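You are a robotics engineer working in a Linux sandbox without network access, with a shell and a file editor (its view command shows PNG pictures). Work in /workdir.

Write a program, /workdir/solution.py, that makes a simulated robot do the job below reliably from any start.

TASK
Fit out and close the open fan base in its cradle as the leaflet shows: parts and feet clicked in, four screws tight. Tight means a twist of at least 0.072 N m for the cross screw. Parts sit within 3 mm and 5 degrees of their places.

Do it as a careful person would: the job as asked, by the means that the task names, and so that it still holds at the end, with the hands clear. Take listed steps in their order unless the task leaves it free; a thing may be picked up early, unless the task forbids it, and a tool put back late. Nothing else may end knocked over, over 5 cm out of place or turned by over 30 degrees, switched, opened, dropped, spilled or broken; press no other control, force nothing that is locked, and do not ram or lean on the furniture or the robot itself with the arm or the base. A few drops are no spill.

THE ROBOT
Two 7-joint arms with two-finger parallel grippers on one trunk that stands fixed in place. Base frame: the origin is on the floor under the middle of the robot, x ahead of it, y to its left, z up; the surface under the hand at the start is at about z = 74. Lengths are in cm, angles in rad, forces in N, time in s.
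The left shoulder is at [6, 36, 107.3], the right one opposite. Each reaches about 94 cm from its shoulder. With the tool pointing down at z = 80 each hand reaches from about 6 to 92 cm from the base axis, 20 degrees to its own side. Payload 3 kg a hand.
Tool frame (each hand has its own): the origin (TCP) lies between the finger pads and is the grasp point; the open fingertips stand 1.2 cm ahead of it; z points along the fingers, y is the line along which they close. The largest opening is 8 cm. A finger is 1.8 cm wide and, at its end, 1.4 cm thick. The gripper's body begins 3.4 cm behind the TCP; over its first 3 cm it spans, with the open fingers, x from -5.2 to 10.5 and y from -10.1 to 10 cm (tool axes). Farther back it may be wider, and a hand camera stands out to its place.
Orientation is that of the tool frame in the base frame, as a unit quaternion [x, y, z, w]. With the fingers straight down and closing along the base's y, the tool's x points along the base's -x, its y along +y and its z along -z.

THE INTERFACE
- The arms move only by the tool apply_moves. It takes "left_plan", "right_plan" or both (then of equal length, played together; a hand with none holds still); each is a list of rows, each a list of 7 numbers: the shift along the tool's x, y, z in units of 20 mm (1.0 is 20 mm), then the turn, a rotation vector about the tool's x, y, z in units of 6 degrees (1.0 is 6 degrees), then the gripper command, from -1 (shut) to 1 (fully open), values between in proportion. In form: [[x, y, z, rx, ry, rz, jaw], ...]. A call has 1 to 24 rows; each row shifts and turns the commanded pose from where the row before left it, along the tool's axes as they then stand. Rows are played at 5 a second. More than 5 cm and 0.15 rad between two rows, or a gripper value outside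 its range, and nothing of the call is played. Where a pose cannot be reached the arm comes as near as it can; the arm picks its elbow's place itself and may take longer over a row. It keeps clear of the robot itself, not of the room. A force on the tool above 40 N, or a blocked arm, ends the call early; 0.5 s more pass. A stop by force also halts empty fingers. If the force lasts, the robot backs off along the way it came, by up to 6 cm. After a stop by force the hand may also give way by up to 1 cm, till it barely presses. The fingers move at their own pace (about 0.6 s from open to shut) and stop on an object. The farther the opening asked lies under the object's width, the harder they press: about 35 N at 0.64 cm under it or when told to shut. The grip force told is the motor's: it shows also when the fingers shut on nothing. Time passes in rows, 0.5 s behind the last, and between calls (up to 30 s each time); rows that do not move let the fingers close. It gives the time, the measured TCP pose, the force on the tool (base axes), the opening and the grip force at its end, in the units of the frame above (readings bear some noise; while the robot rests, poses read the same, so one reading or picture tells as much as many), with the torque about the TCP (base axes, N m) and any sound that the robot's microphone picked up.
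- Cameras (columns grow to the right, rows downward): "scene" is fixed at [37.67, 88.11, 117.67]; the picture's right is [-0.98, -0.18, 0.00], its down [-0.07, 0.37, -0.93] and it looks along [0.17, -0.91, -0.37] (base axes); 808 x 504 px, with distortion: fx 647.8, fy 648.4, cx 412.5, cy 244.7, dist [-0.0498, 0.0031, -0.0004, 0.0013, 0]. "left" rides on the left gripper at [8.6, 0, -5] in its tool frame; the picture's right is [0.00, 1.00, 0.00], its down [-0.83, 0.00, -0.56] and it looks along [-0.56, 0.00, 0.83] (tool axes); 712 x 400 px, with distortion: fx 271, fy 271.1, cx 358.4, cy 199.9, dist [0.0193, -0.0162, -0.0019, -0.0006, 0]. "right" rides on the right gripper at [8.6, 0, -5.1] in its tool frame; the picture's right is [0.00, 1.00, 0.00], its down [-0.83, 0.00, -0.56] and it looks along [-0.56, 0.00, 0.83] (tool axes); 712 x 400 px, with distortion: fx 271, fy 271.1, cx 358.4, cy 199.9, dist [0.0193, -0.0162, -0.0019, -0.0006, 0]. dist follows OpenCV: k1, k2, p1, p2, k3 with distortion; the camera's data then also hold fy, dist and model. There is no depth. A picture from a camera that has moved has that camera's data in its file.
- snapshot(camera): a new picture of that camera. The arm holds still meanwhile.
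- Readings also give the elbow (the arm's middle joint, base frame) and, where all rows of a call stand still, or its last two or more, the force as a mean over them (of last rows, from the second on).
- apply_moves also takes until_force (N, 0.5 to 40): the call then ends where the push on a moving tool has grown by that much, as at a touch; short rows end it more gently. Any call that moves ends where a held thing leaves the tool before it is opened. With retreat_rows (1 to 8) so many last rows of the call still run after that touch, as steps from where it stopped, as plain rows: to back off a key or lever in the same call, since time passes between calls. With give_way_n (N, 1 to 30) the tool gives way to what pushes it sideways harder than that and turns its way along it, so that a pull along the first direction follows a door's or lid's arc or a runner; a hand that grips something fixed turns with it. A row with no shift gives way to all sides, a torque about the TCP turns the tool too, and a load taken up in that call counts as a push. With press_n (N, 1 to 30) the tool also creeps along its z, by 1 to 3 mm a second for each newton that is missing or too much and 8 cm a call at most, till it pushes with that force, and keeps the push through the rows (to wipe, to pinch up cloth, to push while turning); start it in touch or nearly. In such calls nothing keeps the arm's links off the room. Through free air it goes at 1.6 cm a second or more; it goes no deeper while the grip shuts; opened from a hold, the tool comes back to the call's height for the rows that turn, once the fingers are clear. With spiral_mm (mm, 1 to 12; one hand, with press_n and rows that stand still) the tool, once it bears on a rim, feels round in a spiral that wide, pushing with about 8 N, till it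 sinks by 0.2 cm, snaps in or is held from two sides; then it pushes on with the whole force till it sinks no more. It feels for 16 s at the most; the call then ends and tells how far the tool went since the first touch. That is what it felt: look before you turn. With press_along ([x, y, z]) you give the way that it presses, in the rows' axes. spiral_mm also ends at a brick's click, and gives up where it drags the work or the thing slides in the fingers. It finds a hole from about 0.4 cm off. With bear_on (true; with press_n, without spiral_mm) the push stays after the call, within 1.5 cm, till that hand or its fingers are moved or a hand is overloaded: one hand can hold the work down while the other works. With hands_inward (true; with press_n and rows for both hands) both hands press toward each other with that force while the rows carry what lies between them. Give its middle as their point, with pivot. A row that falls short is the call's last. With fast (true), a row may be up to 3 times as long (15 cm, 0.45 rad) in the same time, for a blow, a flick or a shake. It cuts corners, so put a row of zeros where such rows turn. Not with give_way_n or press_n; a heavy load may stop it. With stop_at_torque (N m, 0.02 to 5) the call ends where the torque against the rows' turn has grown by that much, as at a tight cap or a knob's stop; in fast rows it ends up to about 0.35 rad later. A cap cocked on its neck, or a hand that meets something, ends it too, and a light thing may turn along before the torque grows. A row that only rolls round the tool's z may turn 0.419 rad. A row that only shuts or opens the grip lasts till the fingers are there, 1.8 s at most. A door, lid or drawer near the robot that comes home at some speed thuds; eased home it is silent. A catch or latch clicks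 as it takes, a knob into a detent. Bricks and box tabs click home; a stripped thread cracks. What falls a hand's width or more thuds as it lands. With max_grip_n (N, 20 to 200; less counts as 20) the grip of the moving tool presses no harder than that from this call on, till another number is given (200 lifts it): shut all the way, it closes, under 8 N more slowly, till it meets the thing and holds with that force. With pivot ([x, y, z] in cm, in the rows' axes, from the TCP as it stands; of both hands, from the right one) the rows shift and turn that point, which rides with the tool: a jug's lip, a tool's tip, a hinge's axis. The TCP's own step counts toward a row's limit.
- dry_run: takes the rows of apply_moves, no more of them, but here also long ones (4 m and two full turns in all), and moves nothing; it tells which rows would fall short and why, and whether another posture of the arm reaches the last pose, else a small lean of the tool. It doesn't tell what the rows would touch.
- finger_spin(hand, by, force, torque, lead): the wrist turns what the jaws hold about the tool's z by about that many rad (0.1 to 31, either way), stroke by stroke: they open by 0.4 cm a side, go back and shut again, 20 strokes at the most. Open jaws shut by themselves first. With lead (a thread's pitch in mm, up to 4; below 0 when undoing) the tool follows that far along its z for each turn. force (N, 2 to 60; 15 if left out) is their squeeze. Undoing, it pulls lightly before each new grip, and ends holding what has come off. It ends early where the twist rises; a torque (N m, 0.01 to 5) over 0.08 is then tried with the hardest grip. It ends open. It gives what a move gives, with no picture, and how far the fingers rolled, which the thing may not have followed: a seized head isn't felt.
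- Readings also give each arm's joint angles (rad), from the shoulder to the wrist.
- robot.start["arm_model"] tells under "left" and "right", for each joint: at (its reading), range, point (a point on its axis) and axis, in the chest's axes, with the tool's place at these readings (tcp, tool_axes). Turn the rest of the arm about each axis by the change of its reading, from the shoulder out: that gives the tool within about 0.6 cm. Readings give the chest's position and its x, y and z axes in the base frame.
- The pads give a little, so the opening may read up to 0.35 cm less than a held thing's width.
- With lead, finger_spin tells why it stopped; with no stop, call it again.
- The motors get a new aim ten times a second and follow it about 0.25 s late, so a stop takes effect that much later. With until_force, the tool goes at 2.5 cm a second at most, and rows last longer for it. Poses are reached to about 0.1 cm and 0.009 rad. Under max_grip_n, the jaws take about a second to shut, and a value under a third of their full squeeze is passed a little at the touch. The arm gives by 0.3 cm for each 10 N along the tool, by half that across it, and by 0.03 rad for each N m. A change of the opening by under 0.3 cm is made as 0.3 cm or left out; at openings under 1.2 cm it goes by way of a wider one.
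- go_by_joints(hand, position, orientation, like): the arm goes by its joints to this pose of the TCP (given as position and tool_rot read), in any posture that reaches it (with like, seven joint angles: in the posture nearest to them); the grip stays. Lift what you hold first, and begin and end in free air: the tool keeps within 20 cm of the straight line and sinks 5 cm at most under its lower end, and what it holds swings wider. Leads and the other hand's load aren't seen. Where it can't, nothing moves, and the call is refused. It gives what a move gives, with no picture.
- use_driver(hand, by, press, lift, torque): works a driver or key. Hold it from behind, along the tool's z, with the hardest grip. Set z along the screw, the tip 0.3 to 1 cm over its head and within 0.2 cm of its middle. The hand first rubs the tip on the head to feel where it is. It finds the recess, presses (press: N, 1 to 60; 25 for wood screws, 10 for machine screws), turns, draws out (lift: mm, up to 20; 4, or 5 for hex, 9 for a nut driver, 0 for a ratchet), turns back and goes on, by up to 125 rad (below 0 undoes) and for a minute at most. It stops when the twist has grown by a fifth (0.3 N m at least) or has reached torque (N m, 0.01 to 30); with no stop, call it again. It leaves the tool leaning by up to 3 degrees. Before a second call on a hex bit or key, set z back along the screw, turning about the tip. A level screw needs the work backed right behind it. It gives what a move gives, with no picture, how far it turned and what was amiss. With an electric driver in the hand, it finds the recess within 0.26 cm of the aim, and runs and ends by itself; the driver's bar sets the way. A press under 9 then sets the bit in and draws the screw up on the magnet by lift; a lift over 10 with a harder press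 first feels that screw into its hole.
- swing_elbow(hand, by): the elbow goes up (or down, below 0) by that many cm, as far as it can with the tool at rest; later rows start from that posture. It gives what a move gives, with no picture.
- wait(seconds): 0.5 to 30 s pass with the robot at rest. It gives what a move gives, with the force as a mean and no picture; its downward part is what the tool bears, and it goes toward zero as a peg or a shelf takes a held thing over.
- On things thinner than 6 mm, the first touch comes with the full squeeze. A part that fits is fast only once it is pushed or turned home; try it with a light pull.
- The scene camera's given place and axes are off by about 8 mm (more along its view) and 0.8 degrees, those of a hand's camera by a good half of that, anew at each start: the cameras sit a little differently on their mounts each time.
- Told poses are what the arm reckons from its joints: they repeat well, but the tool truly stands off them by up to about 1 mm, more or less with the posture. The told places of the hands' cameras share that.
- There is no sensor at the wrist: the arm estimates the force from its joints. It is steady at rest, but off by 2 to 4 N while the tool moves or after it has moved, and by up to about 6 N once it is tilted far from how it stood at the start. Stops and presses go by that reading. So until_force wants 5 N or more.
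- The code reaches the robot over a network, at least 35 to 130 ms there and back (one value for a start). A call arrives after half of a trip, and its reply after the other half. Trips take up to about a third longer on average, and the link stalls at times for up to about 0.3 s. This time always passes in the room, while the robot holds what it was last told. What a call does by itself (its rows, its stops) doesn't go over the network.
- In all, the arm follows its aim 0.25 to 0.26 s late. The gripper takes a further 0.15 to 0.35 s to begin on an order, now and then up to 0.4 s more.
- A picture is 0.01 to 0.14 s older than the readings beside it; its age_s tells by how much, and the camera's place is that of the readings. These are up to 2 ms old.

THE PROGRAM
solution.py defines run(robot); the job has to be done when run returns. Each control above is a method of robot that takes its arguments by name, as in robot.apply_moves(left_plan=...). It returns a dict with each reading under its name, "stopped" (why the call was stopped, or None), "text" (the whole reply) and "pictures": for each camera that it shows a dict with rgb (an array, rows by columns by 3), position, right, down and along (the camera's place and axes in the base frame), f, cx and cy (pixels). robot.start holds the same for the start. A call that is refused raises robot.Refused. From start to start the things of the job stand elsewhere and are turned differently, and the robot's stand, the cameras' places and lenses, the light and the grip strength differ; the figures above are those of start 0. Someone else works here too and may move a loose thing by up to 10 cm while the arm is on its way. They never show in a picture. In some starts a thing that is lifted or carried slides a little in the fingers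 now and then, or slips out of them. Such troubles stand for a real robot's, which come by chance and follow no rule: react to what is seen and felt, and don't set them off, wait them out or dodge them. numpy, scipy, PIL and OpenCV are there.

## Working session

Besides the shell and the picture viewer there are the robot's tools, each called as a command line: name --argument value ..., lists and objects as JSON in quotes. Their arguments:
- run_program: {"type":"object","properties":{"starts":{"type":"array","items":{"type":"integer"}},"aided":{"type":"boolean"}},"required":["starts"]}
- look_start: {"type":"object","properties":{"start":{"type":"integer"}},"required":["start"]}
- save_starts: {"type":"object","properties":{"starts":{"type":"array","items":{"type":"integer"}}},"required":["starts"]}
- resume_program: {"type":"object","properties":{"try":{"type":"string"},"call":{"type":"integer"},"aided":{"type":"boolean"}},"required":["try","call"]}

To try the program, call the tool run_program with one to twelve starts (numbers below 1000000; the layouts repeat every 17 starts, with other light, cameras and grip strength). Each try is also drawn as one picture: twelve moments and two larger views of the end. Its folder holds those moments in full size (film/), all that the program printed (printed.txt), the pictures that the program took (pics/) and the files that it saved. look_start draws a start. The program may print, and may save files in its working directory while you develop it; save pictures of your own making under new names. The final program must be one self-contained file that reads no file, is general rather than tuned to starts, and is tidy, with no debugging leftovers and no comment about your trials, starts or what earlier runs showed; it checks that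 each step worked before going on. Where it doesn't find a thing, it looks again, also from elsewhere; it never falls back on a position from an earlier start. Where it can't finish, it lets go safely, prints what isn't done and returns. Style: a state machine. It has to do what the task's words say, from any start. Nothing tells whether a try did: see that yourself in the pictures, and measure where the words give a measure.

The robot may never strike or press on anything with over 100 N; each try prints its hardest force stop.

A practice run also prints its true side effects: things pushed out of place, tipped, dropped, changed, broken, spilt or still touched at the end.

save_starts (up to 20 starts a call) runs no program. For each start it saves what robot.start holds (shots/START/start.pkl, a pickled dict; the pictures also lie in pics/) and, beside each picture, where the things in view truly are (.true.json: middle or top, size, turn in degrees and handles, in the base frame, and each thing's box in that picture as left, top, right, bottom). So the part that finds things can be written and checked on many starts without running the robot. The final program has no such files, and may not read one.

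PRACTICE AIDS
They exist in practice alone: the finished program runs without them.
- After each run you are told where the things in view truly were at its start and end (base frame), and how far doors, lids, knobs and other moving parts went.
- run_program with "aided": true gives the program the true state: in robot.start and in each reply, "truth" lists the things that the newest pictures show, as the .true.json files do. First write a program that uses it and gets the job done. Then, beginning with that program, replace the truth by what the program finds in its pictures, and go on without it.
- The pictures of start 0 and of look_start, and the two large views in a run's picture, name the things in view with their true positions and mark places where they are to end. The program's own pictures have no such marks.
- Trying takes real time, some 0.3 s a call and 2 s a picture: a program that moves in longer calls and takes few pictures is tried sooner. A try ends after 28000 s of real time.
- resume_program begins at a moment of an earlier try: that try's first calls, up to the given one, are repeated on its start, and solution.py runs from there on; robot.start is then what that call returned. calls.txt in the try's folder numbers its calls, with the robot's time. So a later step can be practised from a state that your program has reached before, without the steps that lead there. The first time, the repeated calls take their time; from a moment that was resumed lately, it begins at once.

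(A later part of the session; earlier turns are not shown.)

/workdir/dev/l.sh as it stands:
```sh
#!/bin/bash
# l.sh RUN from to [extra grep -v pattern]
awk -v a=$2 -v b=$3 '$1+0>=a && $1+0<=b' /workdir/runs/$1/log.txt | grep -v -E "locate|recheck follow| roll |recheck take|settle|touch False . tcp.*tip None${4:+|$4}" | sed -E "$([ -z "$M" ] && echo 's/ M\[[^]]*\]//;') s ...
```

run_program --starts '[1,3,4,9,12,16]' --aided true

```text
start 1: the program ran to its end; ended at 1449 s after 633 calls; force stops 0; side effects: none; picture: runs/051_start1/film.png
truly, at the start (base frame, cm): hanger plate middle [76.7, -7.1, 74.6], turned -91.0 degrees; run capacitor middle [67.0, 9.9, 74.9], turned -90.0 degrees; speed switch middle [49.8, 14.7, 75.0], turned -2.0 degrees; terminal block middle [44.1, 6.5, 74.9], turned -25.0 degrees; cross screw middle [49.3, -1.3, 74.8], turned 40.0 degrees; cross screw middle [73.3, -26.0, 74.8], turned 65.0 degrees; cross screw middle [81.1, -5.2, 74.9], turned 117.0 degrees; cross screw middle [77.9, -0.8, 74.9], turned -123.0 degrees; rubber foot middle [71.2, -14.5, 75.0], turned -143.0 degrees; rubber foot middle [49.1, -18.1, 74.9], turned 90.0 degrees; rubber foot middle [43.9, -27.0, 75.0], turned -114.0 degrees; solder tube middle [61.0, 32.4, 87.2], turned -90.0 degrees; fuse tube middle [61.0, 39.2, 86.2], turned -90.0 degrees; round capacitor middle [61.0, 46.0, 86.9], turned -90.0 degrees; red screwdriver middle [62.1, -39.3, 75.5], turned 13.0 degrees; oil bottle middle [61.0, 52.8, 89.0], turned -90.0 degrees
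truly, at the end (base frame, cm): hanger plate middle [76.7, -7.1, 74.6], turned -91.0 degrees; run capacitor middle [59.1, -3.8, 77.9], turned -90.0 degrees; speed switch middle [59.0, -9.4, 78.1], turned -90.0 degrees; terminal block middle [59.0, -15.0, 78.0], turned 90.0 degrees; cross screw middle [49.3, -1.3, 74.8], turned 40.0 degrees; cross screw middle [73.3, -26.0, 74.8], turned 65.0 degrees; cross screw middle [81.1, -5.2, 74.9], turned 117.0 degrees; cross screw middle [77.9, -0.8, 74.9], turned -123.0 degrees; rubber foot middle [71.2, -14.5, 75.0], turned -143.0 degrees; rubber foot middle [49.1, -19.6, 74.9], turned 93.0 degrees; rubber foot middle [43.9, -27.0, 75.0], turned -114.0 degrees; felt ring middle [52.5, -51.5, 74.7], turned -90.0 degrees; studded end shield middle [55.0, -62.0, 78.1], turned -84.0 degrees; sleeve bush middle [58.5, -51.5, 74.7], turned -90.0 degrees; red screwdriver middle [62.1, -39.3, 75.5], turned 13.0 degrees; shaft spacer middle [64.5, -51.5, 74.6], turned -90.0 degrees
fit_part: dropped capacitor
fit_part: dropped switch
fit_part: dropped terminal block
fit_part: the terminal block is not where it was
search: not found: terminal block
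search: not found: terminal block
search: not found: terminal block
Not done: the plate is not in; a foot is not in; a foot is not in; a foot is not in
END 3 ['tight', 'tight', 'tight', 'tight'] t 1448

start 3: the program ran to its end; ended at 1077 s after 476 calls; force stops 0; side effects: none; picture: runs/051_start3/film.png
truly, at the start (base frame, cm): hanger plate middle [77.2, 1.0, 74.6], turned -88.0 degrees; run capacitor middle [49.4, 23.2, 74.9], turned -66.0 degrees; speed switch middle [43.5, 14.4, 75.0], turned -166.0 degrees; terminal block middle [60.3, 19.2, 74.9], turned 118.0 degrees; cross screw middle [73.2, 3.4, 74.9], turned -87.0 degrees; cross screw middle [72.6, -11.8, 74.8], turned -178.0 degrees; cross screw middle [45.4, -2.3, 74.8], turned 74.0 degrees; cross screw middle [75.3, 11.4, 74.9], turned -91.0 degrees; rubber foot middle [59.6, -14.8, 74.9], turned 0.0 degrees; rubber foot middle [69.1, -14.4, 74.9], turned 93.0 degrees; rubber foot middle [48.5, -13.6, 75.0], turned -135.0 degrees; solder tube middle [61.0, 42.4, 87.2], turned -90.0 degrees; open fan base middle [59.0, 1.0, 77.5], turned -90.0 degrees; red screwdriver middle [66.6, -28.9, 75.5], turned 31.0 degrees; sleeve bush middle [58.5, -41.5, 74.7], turned -90.0 degrees; felt ring middle [52.5, -41.5, 74.7], turned -90.0 degrees
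truly, at the end (base frame, cm): hanger plate middle [77.2, 1.0, 74.6], turned -88.0 degrees; run capacitor middle [59.1, 6.4, 77.9], turned -90.0 degrees; speed switch middle [59.1, 0.8, 78.1], turned -90.0 degrees; terminal block middle [59.1, -4.8, 78.0], turned -90.0 degrees; cross screw middle [73.2, 3.4, 74.9], turned -87.0 degrees; cross screw middle [74.4, -10.8, 74.4], turned 39.0 degrees; cross screw middle [45.4, -2.3, 74.8], turned 74.0 degrees; cross screw middle [75.3, 11.4, 74.9], turned -91.0 degrees; rubber foot middle [59.6, -14.8, 74.9], turned 0.0 degrees; rubber foot middle [69.1, -14.4, 74.9], turned 93.0 degrees; rubber foot middle [48.5, -13.6, 75.0], turned -135.0 degrees; fuse tube middle [61.0, 49.2, 86.2], turned -90.0 degrees; solder tube middle [61.0, 42.4, 87.2], turned -90.0 degrees; studded end shield middle [55.0, -52.0, 78.1], turned -84.0 degrees; felt ring middle [52.5, -41.5, 74.7], turned -90.0 degrees; sleeve bush middle [58.5, -41.5, 74.7], turned -90.0 degrees
fit_part: dropped capacitor
fit_part: dropped switch
fit_part: dropped terminal block
search: not found: terminal block
Not done: the plate is not in; a foot is not in; a foot is not in; a foot is not in
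END 3 ['tight', 'tight', 'tight', 'tight'] t 1076

start 4: the program ran to its end; ended at 625 s after 356 calls; force stops 0; side effects: none; picture: runs/051_start4/film.png
truly, at the start (base frame, cm): hanger plate middle [77.2, 1.0, 74.6], turned -88.0 degrees; run capacitor middle [41.6, -8.4, 74.9], turned 157.0 degrees; speed switch middle [42.1, 19.4, 75.0], turned 78.0 degrees; terminal block middle [54.7, 26.2, 74.9], turned -119.0 degrees; cross screw middle [43.7, -1.6, 74.8], turned -75.0 degrees; cross screw middle [78.1, -15.8, 74.8], turned -125.0 degrees; cross screw middle [60.5, -13.9, 74.3], turned 10.0 degrees; cross screw middle [78.2, 3.5, 74.9], turned -76.0 degrees; rubber foot middle [54.3, -15.2, 75.2], turned 135.0 degrees; rubber foot middle [46.6, -8.1, 74.9], turned -164.0 degrees; rubber foot middle [69.9, -16.2, 75.0], turned -104.0 degrees; sleeve bush middle [58.5, -41.5, 74.7], turned -90.0 degrees; shaft spacer middle [64.5, -41.5, 74.6], turned -90.0 degrees; felt ring middle [52.5, -41.5, 74.7], turned -90.0 degrees; black bush cover middle [71.0, -41.5, 75.0], turned 90.0 degrees; red screwdriver middle [74.0, -29.9, 75.5], turned -10.0 degrees
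truly, at the end (base frame, cm): hanger plate middle [77.2, 1.0, 74.6], turned -88.0 degrees; run capacitor middle [59.1, 6.3, 77.9], turned -90.0 degrees; speed switch middle [59.1, 0.7, 78.1], turned 90.0 degrees; terminal block middle [59.1, -4.9, 78.0], turned -90.0 degrees; cross screw middle [43.7, -1.6, 74.8], turned -75.0 degrees; cross screw middle [78.1, -15.8, 74.8], turned -125.0 degrees; cross screw middle [60.5, -13.9, 74.3], turned 10.0 degrees; cross screw middle [78.2, 3.5, 74.9], turned -76.0 degrees; rubber foot middle [54.3, -15.2, 75.2], turned 135.0 degrees; rubber foot middle [46.6, -8.1, 74.9], turned -164.0 degrees; rubber foot middle [69.9, -16.2, 75.0], turned -104.0 degrees; checked towel middle [41.1, 69.5, 83.6], its own corners [[27.0, 51.7, 83.6], [55.0, 51.8, 83.6], [54.3, 87.2, 83.6], [27.4, 87.4, 83.6]], 99% lying open; fuse tube middle [61.0, 49.2, 86.2], turned -90.0 degrees; solder tube middle [61.0, 42.4, 87.2], turned -90.0 degrees; studded end shield middle [55.0, -52.0, 78.1], turned -84.0 degrees; felt ring middle [52.5, -41.5, 74.7], turned -90.0 degrees
fit_part: dropped capacitor
fit_part: dropped switch
fit_part: dropped terminal block
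Not done: the plate is not in; a foot is not in; a foot is not in; a foot is not in
END 3 ['tight', 'tight', 'tight', 'tight'] t 624

start 9: the program ran to its end; ended at 1173 s after 640 calls; force stops 0; side effects: none; picture: runs/051_start9/film.png
truly, at the start (base frame, cm): hanger plate middle [81.5, -4.7, 74.6], turned -87.0 degrees; run capacitor middle [45.4, -10.5, 74.9], turned -88.0 degrees; speed switch middle [47.3, 19.4, 75.0], turned 18.0 degrees; terminal block middle [65.6, 15.0, 74.9], turned -118.0 degrees; cross screw middle [80.1, -14.9, 74.9], turned -49.0 degrees; cross screw middle [53.6, 5.0, 74.8], turned -170.0 degrees; cross screw middle [75.4, -8.5, 74.8], turned 88.0 degrees; cross screw middle [82.2, 5.5, 74.9], turned -13.0 degrees; rubber foot middle [66.8, -18.9, 75.0], turned 3.0 degrees; rubber foot middle [53.9, -22.9, 75.0], turned 73.0 degrees; rubber foot middle [78.5, -8.6, 75.1], turned 76.0 degrees; solder tube middle [66.0, 37.4, 87.2], turned -90.0 degrees; red screwdriver middle [67.8, -37.1, 75.5], turned 0.0 degrees; felt ring middle [57.5, -46.5, 74.7], turned -90.0 degrees; sleeve bush middle [63.5, -46.5, 74.7], turned -90.0 degrees; fuse tube middle [66.0, 44.2, 86.2], turned -90.0 degrees
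truly, at the end (base frame, cm): hanger plate middle [81.5, -4.7, 74.6], turned -87.0 degrees; run capacitor middle [64.1, 1.3, 77.9], turned -89.0 degrees; speed switch middle [64.1, -4.3, 78.1], turned 91.0 degrees; terminal block middle [64.2, -9.9, 78.0], turned -90.0 degrees; cross screw middle [80.1, -14.9, 74.9], turned -49.0 degrees; cross screw middle [53.6, 5.0, 74.8], turned -170.0 degrees; cross screw middle [75.4, -8.5, 74.8], turned 88.0 degrees; cross screw middle [82.2, 5.5, 74.9], turned -13.0 degrees; rubber foot middle [66.8, -18.9, 75.0], turned 3.0 degrees; rubber foot middle [53.9, -22.9, 75.0], turned 73.0 degrees; rubber foot middle [78.5, -8.6, 75.1], turned 76.0 degrees; checked towel middle [46.1, 64.5, 83.6], its own corners [[32.0, 46.7, 83.6], [60.0, 46.8, 83.6], [59.3, 82.2, 83.6], [32.4, 82.4, 83.6]], 99% lying open; round capacitor middle [66.0, 51.0, 86.9], turned -90.0 degrees; oil bottle middle [66.0, 57.8, 89.0], turned -90.0 degrees; fuse tube middle [66.0, 44.2, 86.2], turned -90.0 degrees; solder tube middle [66.0, 37.4, 87.2], turned -90.0 degrees
search: not found: screw
fit_part: dropped capacitor
fit_part: dropped switch
search: not found: switch
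fit_part: dropped terminal block
fit_part: the terminal block slipped from the fingers
search: not found: terminal block
fit_part: the fingers met something on their way to the terminal block
Not done: the plate is not in; a foot is not in; a foot is not in; a foot is not in
END 3 ['tight', 'tight', 'tight', 'tight'] t 1172

start 12: the program ran to its end; ended at 430 s after 259 calls; force stops 0; side effects: none; picture: runs/051_start12/film.png
truly, at the start (base frame, cm): hanger plate middle [77.2, -4.0, 74.6], turned -88.0 degrees; run capacitor middle [51.4, 13.6, 74.9], turned 24.0 degrees; speed switch middle [46.2, 2.5, 75.0], turned -126.0 degrees; terminal block middle [79.9, 14.8, 74.9], turned -163.0 degrees; cross screw middle [68.4, -12.5, 74.8], turned 21.0 degrees; cross screw middle [69.7, 5.0, 74.8], turned -135.0 degrees; cross screw middle [43.3, -2.2, 74.8], turned -157.0 degrees; cross screw middle [43.4, -17.1, 74.8], turned 133.0 degrees; rubber foot middle [77.8, -4.6, 76.3], turned -148.0 degrees; rubber foot middle [70.8, -9.1, 75.0], turned 176.0 degrees; rubber foot middle [76.6, -24.0, 75.0], turned -130.0 degrees; solder tube middle [61.0, 37.4, 87.2], turned -90.0 degrees; fuse tube middle [61.0, 44.2, 86.2], turned -90.0 degrees; round capacitor middle [61.0, 51.0, 86.9], turned -90.0 degrees; red screwdriver middle [60.0, -37.9, 75.5], turned -13.0 degrees; felt ring middle [52.5, -46.5, 74.7], turned -90.0 degrees
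truly, at the end (base frame, cm): hanger plate middle [77.2, -4.0, 74.6], turned -88.0 degrees; run capacitor middle [59.0, 1.3, 77.9], turned -90.0 degrees; speed switch middle [59.1, -4.3, 78.1], turned -89.0 degrees; terminal block middle [59.2, -9.9, 78.0], turned 90.0 degrees; cross screw middle [68.4, -12.5, 74.8], turned 21.0 degrees; cross screw middle [69.7, 5.0, 74.8], turned -135.0 degrees; cross screw middle [46.3, 3.4, 74.3], turned 169.0 degrees; cross screw middle [43.4, -17.1, 74.8], turned 133.0 degrees; rubber foot middle [77.8, -4.6, 76.3], turned -148.0 degrees; rubber foot middle [70.5, -9.3, 74.9], turned 167.0 degrees; rubber foot middle [76.6, -24.0, 75.0], turned -130.0 degrees; checked towel middle [41.1, 64.5, 83.6], its own corners [[27.1, 46.6, 83.6], [55.0, 46.8, 83.6], [54.4, 82.2, 83.6], [27.4, 82.3, 83.6]], 99% lying open; round capacitor middle [61.0, 51.0, 86.9], turned -90.0 degrees; oil bottle middle [61.0, 57.8, 89.0], turned -90.0 degrees; fuse tube middle [61.0, 44.2, 86.2], turned -90.0 degrees; solder tube middle [61.0, 37.4, 87.2], turned -90.0 degrees
fit_part: dropped capacitor
fit_part: dropped switch
fit_part: dropped terminal block
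Not done: the plate is not in; a foot is not in; a foot is not in; a foot is not in
END 3 ['tight', 'tight', 'tight', 'tight'] t 429

start 16: the program ran to its end; ended at 1175 s after 526 calls; force stops 0; side effects: none; picture: runs/051_start16/film.png
truly, at the start (base frame, cm): hanger plate middle [76.7, 3.3, 74.6], turned -91.0 degrees; run capacitor middle [51.9, 24.8, 74.9], turned 10.0 degrees; speed switch middle [67.5, 22.6, 75.0], turned 48.0 degrees; terminal block middle [43.5, 15.7, 74.9], turned 96.0 degrees; cross screw middle [71.8, 6.0, 74.9], turned -174.0 degrees; cross screw middle [48.2, -6.8, 74.8], turned 4.0 degrees; cross screw middle [64.3, -14.4, 74.8], turned -86.0 degrees; cross screw middle [53.1, -13.4, 74.8], turned 157.0 degrees; rubber foot middle [44.8, -22.3, 75.0], turned 135.0 degrees; rubber foot middle [74.5, -0.2, 75.1], turned -134.0 degrees; rubber foot middle [47.9, 6.7, 75.0], turned -154.0 degrees; open fan base middle [59.0, 1.0, 77.5], turned -90.0 degrees; solder tube middle [61.0, 42.4, 87.2], turned -90.0 degrees; red screwdriver middle [65.1, -31.1, 75.5], turned -22.0 degrees; felt ring middle [52.5, -41.5, 74.7], turned -90.0 degrees; sleeve bush middle [58.5, -41.5, 74.7], turned -90.0 degrees
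truly, at the end (base frame, cm): hanger plate middle [76.7, 3.3, 74.6], turned -91.0 degrees; run capacitor middle [59.0, 6.4, 77.9], turned -90.0 degrees; speed switch middle [59.0, 0.7, 78.1], turned 90.0 degrees; terminal block middle [59.0, -4.9, 78.0], turned -90.0 degrees; cross screw middle [71.8, 6.0, 74.9], turned -174.0 degrees; cross screw middle [48.2, -6.8, 74.8], turned 4.0 degrees; cross screw middle [64.3, -14.4, 74.8], turned -86.0 degrees; cross screw middle [53.1, -13.4, 74.8], turned 157.0 degrees; rubber foot middle [44.8, -22.3, 75.0], turned 135.0 degrees; rubber foot middle [74.5, -0.2, 75.1], turned -134.0 degrees; rubber foot middle [47.9, 6.7, 75.0], turned -154.0 degrees; solder tube middle [61.0, 42.4, 87.2], turned -90.0 degrees; studded end shield middle [55.0, -52.0, 78.1], turned -84.0 degrees; felt ring middle [52.5, -41.5, 74.7], turned -90.0 degrees; sleeve bush middle [58.5, -41.5, 74.7], turned -90.0 degrees; shaft spacer middle [64.5, -41.5, 74.6], turned -90.0 degrees
fit_part: dropped capacitor
fit_part: dropped switch
fit_part: dropped terminal block
search: not found: terminal block
search: not found: terminal block
Not done: the plate is not in; a foot is not in; a foot is not in; a foot is not in
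END 3 ['tight', 'tight', 'tight', 'tight'] t 1174
```

```bash
cd /workdir; for s in 1 3 9 16; do echo "== $s"; dev/l.sh 051_start$s 0 900 | grep -E "TROUBLE|found (terminal|switch)|inspect terminal|inspect switch" | cut -c1-210; done
```

```text
== 1
33 found terminal block 1 [(0.63, [44.0, 6.5, 74.9]), (0.33, [66.6, 1.9, 76.1]), (0.33, [51.8, 2.0, 76.3])]
33 found switch 1 [(0.74, [49.8, 14.7, 75.0])]
67 TROUBLE dropped capacitor ['l tcp [62.38 2.09 85.61] tip [62.37 2.14 83.44] F[-0.3 -0.4 -0.6] w0.00']
163 inspect switch True [49.83 14.63 75.] r[87.4 0. 0.] tilt 0
179 TROUBLE dropped switch ['l tcp [51.94 -10.09 85.59] tip [51.94 -10.07 83.34] F[1.6 1.5 -0.2] w0.00']
193 found switch 1 [(0.43, [47.3, -15.5, 75.0]), (0.31, [55.1, -1.2, 77.1]), (0.28, [48.9, -20.2, 75.0]), (0.38, [70.2, -50.0, 75.0])]
199 inspect switch True [47.29 -15.68 74.93] r[177.2 -1.5 -179.3] tilt 178
205 inspect switch True [47.29 -15.65 74.98] r[177.5 -1. 178.7] tilt 178
224 inspect switch True [34.86 -2.93 74.99] r[0.8 1.2 -178.1] tilt 178
244 inspect switch True [37.61 -0.15 75.59] r[106.8 1.3 -89.7] tilt 90
263 inspect switch True [37.15 -3.37 75.] r[102.5 0. 0.] tilt 0
293 inspect terminal block True [44.07 6.44 74.92] r[64.7 0. 0.] tilt 0
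309 TROUBLE dropped terminal block ['l tcp [58.29 -15.2 85.5] tip [58.24 -15.19 83.31] F[-0.7 -0.3 0.4] w0.00']
323 found terminal block 1 [(0.33, [66.2, -21.2, 76.1]), (0.31, [51.9, -7.6, 76.1]), (0.29, [52.6, -20.1, 76.1]), (0.26, [67.6, -8.3, 76.0])]
332 inspect terminal block False [66.18 -21.24 76.11] r[88.4 0.7 0.] tilt 1
344 inspect terminal block True [51.26 -8.67 76.45] r[90.1 1.7 -174.5] tilt 174
350 inspect terminal block False [51.26 -8.67 76.45] r[90.1 1.7 -174.5] tilt 174
350 TROUBLE the terminal block is not where it was ['r tcp [50.16 -1.06 82.1] tip None F[0.2 0.7 -0.7] w7.99']
363 found terminal block 1 [(0.34, [51.9, 1.4, 76.2]), (0.33, [52.0, -12.9, 79.4]), (0.32, [51.7, -20.2, 76.1]), (0.28, [51.9, -8.1, 76.0])]
369 inspect terminal block False [51.88 1.39 76.17] r[1. -0.9 1.4] tilt 2
375 inspect terminal block False [51.98 -12.92 79.36] r[0.9 3.4 4.3] tilt 6
381 inspect terminal block False [51.68 -20.21 76.13] r[6.2 -1.5 -1.1] tilt 2
387 inspect terminal block False [51.9 -8.12 76.] r[0.1 -0.3 0.] tilt 0
394 inspect terminal block False [66.58 -1.66 76.08] r[3.3 -0.4 0.] tilt 0
400 inspect terminal block False [64.15 3.62 76.06] r[160.4 -0.2 0.] tilt 0
400 TROUBLE not found: terminal block ['r tcp [63.64 -4.22 82.03] tip None F[0.8 0.2 -0.1] w7.99']
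442 found terminal block 1 [(0.25, [52.3, -5.6, 79.4]), (0.23, [67.1, -10.6, 76.1]), (0.21, [66.3, 2.0, 76.0])]
454 inspect terminal block False [52.34 -5.56 79.44] r[0.8 0.7 2.4] tilt 3
464 inspect terminal block False [67.11 -10.59 76.08] r[84.4 -0. -0.7] tilt 1
470 inspect terminal block False [66.34 2.01 76.04] r[0.4 0.6 -0.3] tilt 1
470 TROUBLE not found: terminal block ['r tcp [65.84 -5.94 82.08] tip None F[0.9 0.8 -0.3] w7.99']
512 found terminal block 1 []
512 TROUBLE not found: terminal block ['l tcp [58.83 -11.34 85.17] tip None F[0.2 1.3 -0.9] w7.99']
554 found terminal block 1 [(0.3, [49.5, -24.9, 75.0]), (0.23, [61.5, 24.7, 74.9]), (0.21, [64.9, -31.6, 76.8])]
560 inspect terminal block True [49.49 -24.89 74.96] r[58.3 -0.1 -90.5] tilt 90
566 inspect terminal block True [49.47 -24.91 74.96] r[-122. 1.5 90.6] tilt 91
585 inspect terminal block True [40.1 0.17 74.96] r[120.4 -0.5 -89.2] tilt 89
607 inspect terminal block True [37.88 0.04 74.91] r[135.8 0. 0.] tilt 0
== 3
33 found terminal block 1 [(0.67, [60.3, 19.2, 74.9]), (0.33, [66.6, 12.1, 76.1]), (0.32, [51.9, 12.1, 76.2])]
33 found switch 1 [(0.8, [43.5, 14.3, 75.0])]
82 TROUBLE dropped capacitor ['r tcp [55.31 13.26 85.55] tip [55.31 13.25 83.46] F[0.5 2. -0.8] w0.00']
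143 inspect switch True [43.57 14.31 74.99] r[103.9 0. 0.] tilt 0
162 TROUBLE dropped switch ['r tcp [54.15 1.22 85.59] tip [54.15 1.21 83.38] F[0.3 0.7 -0.4] w0.00']
177 found switch 1 [(0.43, [44.2, 5.3, 75.0]), (0.29, [58.8, 11.7, 77.9]), (0.28, [57.2, -9.0, 80.6]), (0.22, [57.4, 2.6, 78.6])]
183 inspect switch True [44.25 5.34 74.98] r[-57.7 -0.3 179.4] tilt 179
189 inspect switch True [44.23 5.31 74.99] r[-57.8 -0.3 179.4] tilt 179
207 inspect switch True [37.91 7.06 75.38] r[99.3 88.3 -94.7] tilt 90
224 inspect switch True [37.29 0.89 74.98] r[17.1 0. 0.] tilt 0
249 inspect terminal block True [60.28 19.23 74.88] r[28. 0. 0.] tilt 0
269 TROUBLE dropped terminal block ['l tcp [59.6 -4.88 85.92] tip [59.75 -4.88 83.46] F[-1.7 0.1 -2.3] w0.00']
283 found terminal block 1 [(0.35, [52.1, -9.9, 76.0]), (0.32, [66.4, -10.3, 76.1]), (0.28, [67.1, 2.9, 76.1]), (0.28, [52.4, -3.0, 79.3])]
289 inspect terminal block False [52.06 -9.9 76.04] r[-2.5 2.3 0.9] tilt 2
295 inspect terminal block False [66.42 -10.32 76.09] r[-1.4 -2.1 -0.5] tilt 2
311 inspect terminal block False [67.08 2.86 76.08] r[90. -0. 1.5] tilt 2
317 inspect terminal block False [52.39 -3.03 79.35] r[0. 3.1 -1.2] tilt 3
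323 inspect terminal block False [65.56 -3.13 79.34] r[3. -1.5 1.3] tilt 2
329 inspect terminal block False [58.45 -11.17 79.34] r[88.3 1.5 1.] tilt 2
329 TROUBLE not found: terminal block ['r tcp [54.4 -5.15 84.14] tip None F[0.2 1.6 -0.1] w8.00']
371 found terminal block 1 [(0.24, [51.7, -1.1, 76.1]), (0.23, [66.0, 4.5, 79.4]), (0.28, [72.4, -8.8, 75.0])]
378 inspect terminal block False [51.7 -1.08 76.07] r[81.7 0.6 -0.9] tilt 1
384 inspect terminal block False [66.05 4.53 79.41] r[173.6 1.4 1.6] tilt 2
393 inspect terminal block True [72.4 -8.77 75.02] r[-34.6 -0.1 92.8] tilt 93
399 inspect terminal block True [72.4 -8.76 75.03] r[-34.9 -0.4 92.3] tilt 92
419 inspect terminal block True [40.09 10.18 74.97] r[89.4 -0.5 -89.9] tilt 90
439 inspect terminal block True [37.97 1.09 74.92] r[105.7 0. 0.] tilt 0
== 9
33 found terminal block 1 [(0.64, [65.7, 15.1, 74.9])]
33 found switch 1 [(0.73, [47.3, 19.4, 75.0])]
112 TROUBLE not found: screw ['r tcp [77.16 -12.78 80.56] tip None F[0.3 -1.6 1.] w8.01']
169 TROUBLE dropped capacitor ['l tcp [64.06 0.95 83.27] tip [64.05 0.94 81.1] F[-0.7 0.7 -0.2] w0.00']
248 inspect switch True [47.38 19.36 74.98] r[108.5 0. 0.] tilt 0
267 TROUBLE dropped switch ['r tcp [54.21 -3.89 85.74] tip [54.2 -3.93 83.47] F[0.2 -0.5 2.4] w0.00']
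281 found switch 1 [(0.77, [50.8, -2.7, 75.0])]
287 inspect switch False [50.85 -2.7 75.01] r[150.3 -0.3 -0.8] tilt 1
287 TROUBLE not found: switch ['r tcp [54.09 3.74 79.73] tip None F[0.7 -0.7 -0.3] w7.98']
333 found switch 1 [(0.77, [49.6, 4.7, 75.0])]
339 inspect switch True [49.46 4.71 74.99] r[152.2 0. 0.] tilt 0
345 inspect switch True [49.45 4.7 74.98] r[152.2 0. 0.] tilt 0
365 inspect switch True [43. 8.03 75.] r[150.3 0. 0.] tilt 0
395 inspect terminal block True [65.61 15.04 74.92] r[152.2 0. 0.] tilt 0
411 TROUBLE dropped terminal block ['l tcp [44.8 -2.34 79.77] tip [44.82 -2.31 77.58] F[0.5 -0.9 -0.3] w0.00']
425 found terminal block 1 [(0.72, [46.5, 1.9, 74.9])]
431 inspect terminal block True [46.51 1.98 74.94] r[150.9 0. 0.] tilt 0
437 inspect terminal block True [46.52 1.98 74.91] r[150.8 0. 0.] tilt 0
451 TROUBLE the terminal block slipped from the fingers ['l tcp [64.59 -10.12 81.21] tip [64.62 -10.12 78.98] F[0.9 0.5 -0.4] w0.84']
465 found terminal block 1 [(0.35, [70.3, -9.2, 79.5]), (0.32, [70.6, -4.7, 76.1]), (0.32, [57.5, -8.5, 79.4]), (0.26, [57.0, -14.0, 76.1])]
471 inspect terminal block False [70.26 -9.22 79.48] r[0.8 0.6 2.9] tilt 3
477 inspect terminal block False [70.6 -4.67 76.08] r[173.1 -0.2 0.1] tilt 0
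483 inspect terminal block False [57.46 -8.49 79.41] r[-0.8 2.7 -0.3] tilt 3
489 inspect terminal block False [57.04 -14.04 76.06] r[176. 0.1 0.1] tilt 0
498 inspect terminal block False [67.88 -16.57 76.1] r[165.9 -1. 0.4] tilt 1
510 inspect terminal block False [63.46 -16.3 79.39] r[84.2 2.6 2.2] tilt 3
510 TROUBLE not found: terminal block ['r tcp [59.56 -10.27 84.09] tip None F[0.8 0.5 -0.2] w8.01']
551 found terminal block 1 [(0.64, [61.0, -8.7, 76.6]), (0.32, [69.5, -15.0, 76.1])]
557 inspect terminal block True [60.97 -8.79 76.59] r[92.3 0. 0.] tilt 0
563 inspect terminal block True [60.96 -8.8 76.57] r[92.5 0. 0.] tilt 0
574 TROUBLE the fingers met something on their way to the terminal block ['l tcp [60.8 -8.82 78.44] tip None F[-0.9 2.7 0.4] w4.73']
590 inspect terminal block True [60.97 -8.8 76.55] r[92.5 0. 0.] tilt 0
613 inspect terminal block True [43.06 -0.92 74.91] r[89.5 0. 0.] tilt 0
== 16
33 found terminal block 1 [(0.69, [43.4, 15.7, 74.9]), (0.33, [66.6, 11.9, 76.1]), (0.32, [51.8, 12.0, 76.2]), (0.28, [66.6, -10.1, 76.0])]
33 found switch 1 [(0.69, [67.4, 22.6, 75.0])]
70 TROUBLE dropped capacitor ['r tcp [58.91 6.68 85.47] tip [58.93 7.17 83.24] F[1.1 -0.1 -0.7] w0.00']
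172 inspect switch True [67.36 22.57 75.03] r[137.9 0. 0.] tilt 0
189 TROUBLE dropped switch ['l tcp [68.55 -0.02 85.73] tip [68.55 -0.02 83.49] F[0.6 -2.6 0.6] w0.00']
203 found switch 1 [(0.74, [71.5, 2.1, 75.2]), (0.34, [64.1, 8.7, 80.9])]
209 inspect switch True [71.53 2.16 75.14] r[162. 0. 0.] tilt 0
215 inspect switch True [71.53 2.16 75.14] r[161.9 0. 0.] tilt 0
235 inspect switch True [40.99 -2.02 75.01] r[149.9 0. 0.] tilt 0
265 inspect terminal block True [43.49 15.67 74.94] r[5.6 0. 0.] tilt 0
284 TROUBLE dropped terminal block ['r tcp [59.63 -4.81 84.43] tip [59.61 -4.82 82.28] F[-0.3 0.2 -1.3] w0.00']
299 found terminal block 1 [(0.32, [64.6, -10.6, 76.1]), (0.32, [52.2, -9.7, 76.1]), (0.29, [66.6, 2.2, 76.1]), (0.28, [65.6, -3.0, 79.3])]
305 inspect terminal block False [64.64 -10.56 76.09] r[-3.1 3.6 -0.6] tilt 4
311 inspect terminal block False [52.23 -9.74 76.07] r[1.4 -1.3 0.3] tilt 1
317 inspect terminal block False [66.59 2.19 76.06] r[-3.4 -0.3 0.1] tilt 0
323 inspect terminal block False [65.59 -2.96 79.29] r[0.5 2.7 4.2] tilt 5
335 inspect terminal block False [51.36 -4.06 79.32] r[1.5 2.1 5.1] tilt 6
347 inspect terminal block False [51.7 -0.74 76.08] r[95.9 -0.8 -0.2] tilt 1
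347 TROUBLE not found: terminal block ['r tcp [45.19 3.76 81.9] tip None F[0.2 0.7 0.2] w8.00']
389 found terminal block 1 [(0.32, [66.3, -10.7, 76.0])]
395 inspect terminal block False [66.33 -10.66 76.] r[-0.9 1.6 -2.1] tilt 3
395 TROUBLE not found: terminal block ['l tcp [63.32 -16.96 80.53] tip None F[0.3 -0.1 2.5] w8.00']
436 found terminal block 1 [(0.25, [51.9, 1.8, 76.1]), (0.24, [56.5, -3.6, 78.4]), (0.21, [59.7, -10.8, 79.4])]
443 inspect terminal block False [51.93 1.76 76.09] r[11.3 -1.2 0.6] tilt 1
449 inspect terminal block True [55.89 -3.59 77.49] r[174.1 67. 178.1] tilt 113
455 inspect terminal block True [55.88 -3.58 77.51] r[175.6 65.1 180.] tilt 115
479 inspect terminal block True [36.96 1.14 75.71] r[150.1 89.9 -29.7] tilt 90
498 inspect terminal block True [37.62 1.38 74.92] r[134.8 0. 0.] tilt 0
```

```bash
cd /workdir; cat dev/src/26_find.py
```

```text
# Scores of a sighting: beyond doubt even from afar, good enough from close by, worth a closer look.
SURE, SEEN, MAYBE = 0.56, 0.42, 0.2


class Thing:
    """A loose thing: its shape, where it was last seen, and how sure that sighting was."""

    def __init__(self, shape, pose, score=1.0):
        self.shape, self.pose, self.score = shape, pose, score

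    @property
    def solids(self):
        return [self.pose(piece) for piece in self.shape.pieces]

    def covers(self, point, margin):
        hulls = (cv2.convexHull(np.float32(solid[:, :2])) for solid in self.solids)
        return any(cv2.pointPolygonTest(hull, tuple(point[:2]), True) > -margin for hull in hulls)


def likeliest(things):
    return max(things, key=lambda thing: thing.score)


def judge(shape, views, pose):
    """The shape at a pose, scored by its outline and, if it is small, by its colour.

    The rim of the open base has the plate's outline, but no bridge in it.
    """
    inside = pose(0.6 * shape.points[::3])
    shown = [view.shows(inside) for view in views]
    colour = sum(sample(v.tint(shape.colour), v.project(inside)) @ s for v, s in zip(views, shown)) / (np.sum(shown) + 1)
    doubt = 0.4 * shape.small * ramp(colour, 0.45, 0.15)
    heights = pose(shape.corners)[:, 2]
    if shape is PLATE and heights.max() > HOLDER_TOP:
        doubt = max(0.6 * ramp(rate(BRIDGE, views, pose)[0], 0.35, 0.15), heights.min() < TABLE - 0.6)
    return Thing(shape, pose, rate(shape, views, pose)[0] * (1 - doubt))


def evidence(thing, views):
    """How long a stretch of outline speaks for a sighting, in pixels."""
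    outlines = [(view, *thing.shape.outline(view, thing.pose)) for view in views]
    return (thing.score - MAYBE) * sum(weights @ view.shows(points) for view, points, _, weights in outlines)


def best_fit(shape, views, poses, shifts, blur, doubts, tries):
    """Tries each pose at each shift, and refines the likeliest."""
    rated = [(rate(shape, views, pose, shifts, blur), pose) for pose in poses]
    rated.sort(key=lambda guess: -guess[0].max())
    return likeliest(judge(shape, views, refine(shape, views, pose.moved(shifts[scores.argmax()]), doubts))
                     for scores, pose in rated[:tries] if scores.max() >= 0.6 * rated[0][0].max() - 0.01)


def locate(shape, views, ground, near, radius, turns, others=(), tries=8):
    """The likeliest way in which the shape lies on the ground near a point, where no other thing is."""
    blur = 1.0 if radius < 1.2 else 2.0
    step = (1.2 + blur) / max(view.scale(near) for view in views)
    spots = near + lattice(*[span(-radius, radius, step)] * 2, [0])
    for other in others:
        spots = spots[(apart(spots, other.pose.p) > 0.7 * other.shape.width) | (apart(spots, near) < step)]
    spots[:, 2] -= ground.gap(spots)
    middle = np.median(spots, axis=0)
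    poses = [Pose(middle - UP * (shape.corners @ R[2]).min(), R) for R in turns]
    return best_fit(shape, views, poses, spots - middle, blur, (0.5, 0.5, 0.08, 2, 2, 15), tries)


def locate_leaning(shape, views, near):
    """The shape in any attitude, about where the pictures agree on its colour."""
    shifts = lattice(*[span(-3, 3, 0.25)] * 3)
    colour = sum(sample(blurred(v.tint(shape.cue), 0.6 * v.scale(near)), v.project(near + shifts)) for v in views)
    poses = [Pose(near + shifts[colour.argmax()], R) for R in ANY_TURN]
    shifts = shifts[np.argsort(-colour)[:400]] - shifts[colour.argmax()]
    return best_fit(shape, views, poses, shifts, 3.0, (0.5, 0.5, 0.5, 15, 15, 15), 24)


def locate_askew(views, ground, near):
    """The plate however it may have come to rest round a point, also across the rim or against the cradle."""
    underside = np.vstack([PLATE_EDGE[::2] * share for share in (1, 0.8, 0.6, 0.3)]) + PLATE.tip
    tilts = Rotation.from_rotvec(lattice(*[span(-45, 45, 7.5)] * 2, [0]), degrees=True).as_matrix()
    poses = []
    for turns in (tilts @ rot('Z', yaw) for yaw in YAWS):
        for spot in at_height(near, 0) + lattice(*[span(-12, 12, 1.5)] * 2, [0]):
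            heights = -ground.clearance(underside, spot, turns, 0)
            poses.append(Pose(at_height(spot, heights.min()), turns[heights.argmin()]))
    shifts = lattice(*[span(-0.6, 0.6, 0.4)] * 2, [0])

    def merit(pose):
        return rate(PLATE, views, pose, shifts, 5.0).max() * np.mean([view.sees(pose(PLATE_EDGE)) for view in views])
    poses = [refine(PLATE, views, pose @ Pose.level(0, 0, yaw), (1, 1, 1, 8, 8, 8), reaches=np.geomspace(16, 1.5, 13))
             for pose in sorted(poses, key=merit)[-60:] for yaw in (0, 180)]
    return max((judge(PLATE, views, pose) for pose in poses), key=lambda thing: evidence(thing, views))


def lettering(part, views):
    """1 where a capacitor's top shows its print, -1 where that face is blank, else 0."""
    patch, inks = part.pose(lattice(span(-0.5, 0.5, 0.05), span(-1.2, 1.2, 0.05), [0.87])), []
    for view in views if part.shape is CAPACITOR else ():
        if unit(view.camera.p - patch.mean(0)) @ part.pose.R[:, 2] > 0.3 and view.shows(patch).mean() > 0.9:
            red = np.float32(sample(view.image[..., 0], view.project(patch)).reshape(21, -1))
            blank = cv2.morphologyEx(red, cv2.MORPH_CLOSE, np.ones((1, 11)))
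            inks.append(np.percentile(1 - red / (blank + 1e-3), 85))
    return int(max(inks) > 0.09) - int(max(inks) < 0.05) if inks else 0


def true_face(part, views):
    """A part has much the same outline in several poses; its pins, marks and print tell the true one."""
    size, turns = np.ptp(part.shape.corners, axis=0), Rotation.create_group('O').as_matrix()
    poses = [part.pose @ Pose(R=R) for R in turns if np.allclose(abs(R) @ size, size, 0.15)]
    twins = [judge(part.shape, views, refine(part.shape, views, pose, (0.2, 0.2, 0.2, 3, 3, 3))) for pose in poses]

    def merit(twin):
        return evidence(twin, views) * (1 + 0.05 * twin.pose.R[2, 2] + 0.4 * lettering(twin, views))
    return max(twins, key=merit).pose


def identify(shape, views, ground, near, others):
    """locate for close pictures, with an ever wider search while there is doubt."""
    best = locate(shape, views, ground, near, 0.7 + 0.1 * shape.width, shape.turns, others)
    enough = SEEN + 0.05 if shape in (SCREW, FOOT) else 0.62
    if best.score < enough:
        best = likeliest([best, locate(shape, views, ground, near, 3.0, shape.turns, others)])
    if best.score < enough and shape is PLATE:
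        best = likeliest([best, locate_askew(views, ground, near)])
    if best.score < enough and not shape.small:
        poses = [best.pose.moved(turn=np.radians(turn)) for turn in lattice(*[span(-24, 24, 6)] * 2, [-6, 0, 6])]
        shifts = lattice(*[span(-2, 2, 0.4)] * 2, span(-2.4, 2.4, 0.6))
        tilted = best_fit(shape, views, poses, shifts, 3.0, (0.5, 0.5, 0.5, 8, 8, 8), 12)
        best = best if ground.gap(tilted.pose.p) < -1.5 else likeliest([best, tilted])
    may_have_tumbled = best.score < enough and shape in PARTS
    if may_have_tumbled:
        tumbled = likeliest([locate(shape, views, ground, near, 3.0, ON_A_SIDE, others),
                             locate_leaning(shape, views, near)])
        taken = ground.gap(tumbled.pose.p) < 0 or any(other.covers(tumbled.pose.p, 0) for other in others)
        tumbled.score -= 0.06 + 0.2 * taken
        best = likeliest([best, tumbled])
    if may_have_tumbled or shape is CAPACITOR:
        best.pose = true_face(best, views)
    return best


def recheck(shape, views, pose, doubts):
    """The shape near a pose where it is expected; doubts in cm and degrees."""
    shifts = lattice(*(span(-2 * d, 2 * d, 0.1) if d > 0.05 else [0] for d in doubts[:3]))
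    start = pose.moved(shifts[rate(shape, views, pose, shifts, 1.0).argmax()])
    pose = refine(shape, views, start, doubts, pose, reaches=(3, 2, 2, 1.5))
    return Thing(shape, pose, rate(shape, views, pose)[0])


def follow_load(load, hold, view, height_known=False):
    """How a thing, taken with some hold, sits in the fingers now. A slide is believed only where it fits clearly better."""
    frame = Pose(view.tool.p, rot('Z', heading(view.tool.R[:, 1]) - 90))
    shape, views = load.shape, [view.in_frame(frame)]
    hand = views[0].tool
    rolls = {SCREW: span(-20, 20, 4), PLATE: [0]}.get(shape, span(-5, 5, 5))
    wobble = 0.2 + max(rolls) / 8
    last, first = hand @ load.pose, hand @ hold
    first = first.moved(height_known * UP * (last(shape.tip) - first(shape.tip)))
    last, first = (recheck(shape, views, pose, (0.08, 0.08, 0.01, wobble, 0.3, 0.3)) for pose in (last, first))
    stayed = likeliest([last, first])
    shifts = lattice(span(-0.9, 0.9, 0.1), [0], [0] if height_known else span(-0.8, 0.8, 0.1))
    pads = Pose(hand(0.8 * UP))
    guesses = []
    for turn in lattice(span(-12, 12, 4 if shape.small else 2), rolls):
        pose = pads @ Pose(R=rot('YX', *turn)) @ pads.inv() @ first.pose
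        scores = rate(shape, views, pose, shifts, 1.0)
        guesses.append((scores.max() - np.abs(turn).sum() / 500, pose.moved(shifts[scores.argmax()])))
    doubts = 0.3, 0.05, 0.01 if height_known else 0.3, wobble, 4, 0.3
    poses = [refine(shape, views, pose, doubts, reaches=(3, 2, 2, 1.5))
             for _, pose in sorted(guesses, key=lambda guess: -guess[0])[:3]]
    poses += [refine(shape, views, first.pose.moved(shift), doubts, reaches=np.geomspace(12, 1.5, 10))
              for shift in lattice([-0.6, 0, 0.6], [0], [-0.6, 0, 0.6]) if not shape.small]
    slid_to = likeliest(Thing(shape, pose, rate(shape, views, pose)[0]) for pose in poses)
    best = slid_to if slid_to.score > max(stayed.score + 0.07, 0.38) else stayed
    return Thing(shape, hand.inv() @ best.pose, best.score)


def lean_of(hold):
    """The pitch of the hand at which a thing that it holds in some pose stands upright."""
    return np.degrees(np.arctan2(-hold.R[0, 2], -hold.R[2, 2]))


def follow_driver(load, view):
    """Like follow_load. The screwdriver may have swung far; the longest stretch of matching outline tells where to."""
    views, lean = [view.in_frame(view.tool)], lean_of(load.pose)

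    def merit(thing):
        moved = np.linalg.norm(thing.pose.inv()(PADS) - load.pose.inv()(PADS))
        return evidence(thing, views) - 1.5 * abs(lean_of(thing.pose) - lean) - 20 * moved

    def swung(pose, pitch, roll, step, blur):
        pose = Pose(PADS, rot('YXY', pitch, roll, -lean_of(pose))) @ Pose(-PADS) @ pose
        shifts = lattice(span(-0.7, 0.7, step), [0], span(-0.7, 0.7, step))
        scores = rate(DRIVER, views, pose, shifts, blur)
        return Thing(DRIVER, pose.moved(shifts[scores.argmax()]), (1 + blur / 5) * scores.max())

    def best_of(guesses, count, *poses):
        poses = [*poses, *(guess.pose for guess in sorted(guesses, key=merit)[-count:])]
        poses = [refine(DRIVER, views, pose, (0.2, 0.1, 0.2, 2, 2, 2), reaches=(3, 3, 2, 2, 1.5)) for pose in poses]
        return max((Thing(DRIVER, pose, rate(DRIVER, views, pose)[0]) for pose in poses), key=merit)
    best = best_of([swung(load.pose, *turn, 0.15, 2.0) for turn in lattice(span(-100, 100, 2.5), [-5, 0, 5])], 8, load.pose)
    best = best_of([swung(best.pose, lean_of(best.pose) + turn, 0, 0.1, 1.0) for turn in span(-4, 4, 0.5)], 4, best.pose)
    end_on = lean < -30 and abs(lean_of(best.pose) - lean) < 25
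    return Thing(DRIVER, load.pose, best.score) if end_on else best


class Survey:
    """Several pictures of the bench, searched together for loose things up to some height."""
    CELL = 0.3

    def __init__(self, views, cradle, ground, lost, ceiling):
        self.views, self.lost, self.ceiling = views, lost, ceiling
        xs, ys = np.arange(-26, 25.3, self.CELL), np.arange(-40, 34, self.CELL)
        self.grid = cradle(lattice(xs, ys, [0])).reshape(len(xs), len(ys), 3)
        self.grid[..., 2] -= ground.gap(self.grid)
        self.layers = []
        for view in views:
            view.ground = ground
        for points in (self.grid + 0.4 * UP, self.grid + 1.2 * UP, self.grid + 2.4 * UP):
            weights = np.array([v.shows(points) * (25 / np.linalg.norm(points - v.camera.p, axis=-1)) ** 3 for v in views])
            self.layers.append(([np.float32(v.project(points)) for v in views], weights / (weights.sum(0) + 0.1)))

    def near_loss(self, points):
        return self.lost is not None and apart(points, self.lost) < 12

    def peaks(self, shape):
        """The places that look like the shape in all pictures, the likeliest first."""
        heat = np.max([sum(np.sqrt(np.maximum(sample(view.tint(shape.cue), p), 0)) * w
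                           for view, p, w in zip(self.views, *layer)) ** 2 for layer in self.layers], axis=0)
        heat *= (self.grid[..., 2] < (TABLE if shape is PLATE else self.ceiling) + 0.1) | self.near_loss(self.grid)
        sigma = 0.25 * shape.width / self.CELL
        heat = blurred(np.float32(heat), sigma) - 0.8 * blurred(np.float32(heat), 4 * sigma)
        top = (heat == cv2.dilate(heat, np.ones((7, 7), np.uint8))) & (heat > 0.12)
        return self.grid[top][np.argsort(-heat[top] * (1 + self.near_loss(self.grid[top])))]

    def find(self, shape, count, ground, others, decoys):
        """Candidates for some things of a shape besides the other things, the likeliest first.

        Decoys are places known to look like the shape.
        """
        def suspicion(point):
            return sum(apart(point, decoy) < 0.5 + shape.width / 3 for decoy in decoys)
        peaks = [p for p in self.peaks(shape) if not any(thing.covers(p, 0.3) for thing in others)]
        order = np.argsort([rank + 8 * suspicion(peak) for rank, peak in enumerate(peaks)])
        found = []
        for rank in order[:count + (16 if shape is SCREW else 10)]:
            if sum(thing.score > SURE for thing in found) >= count:
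                break
            views = [v for v in self.views if v.shows(peaks[rank] + ring(0.3, 0.8, 4)).all()]
            views.sort(key=lambda v: np.linalg.norm(v.camera.p - peaks[rank]))
            if views and not any(thing.score > SURE and thing.covers(peaks[rank], 0.5) for thing in found):
                thing = locate(shape, views[:5], ground, peaks[rank], 0.6 + 0.12 * shape.width, shape.turns, tries=4)
                if shape not in (SCREW, FOOT):
                    thing.score = max(thing.score, 0.3 + thing.score / 3 - rank / 40)
                thing.score -= 0.08 * suspicion(thing.pose.p)
                found += [thing] if thing.score > MAYBE else []
        found.sort(key=lambda thing: -thing.score - 0.1 * self.near_loss(thing.pose.p))
        return [thing for i, thing in enumerate(found)
                if not any(other.covers(thing.pose.p, 0.3 if other.shape.small else 0.8) for other in found[:i] + others)]
```

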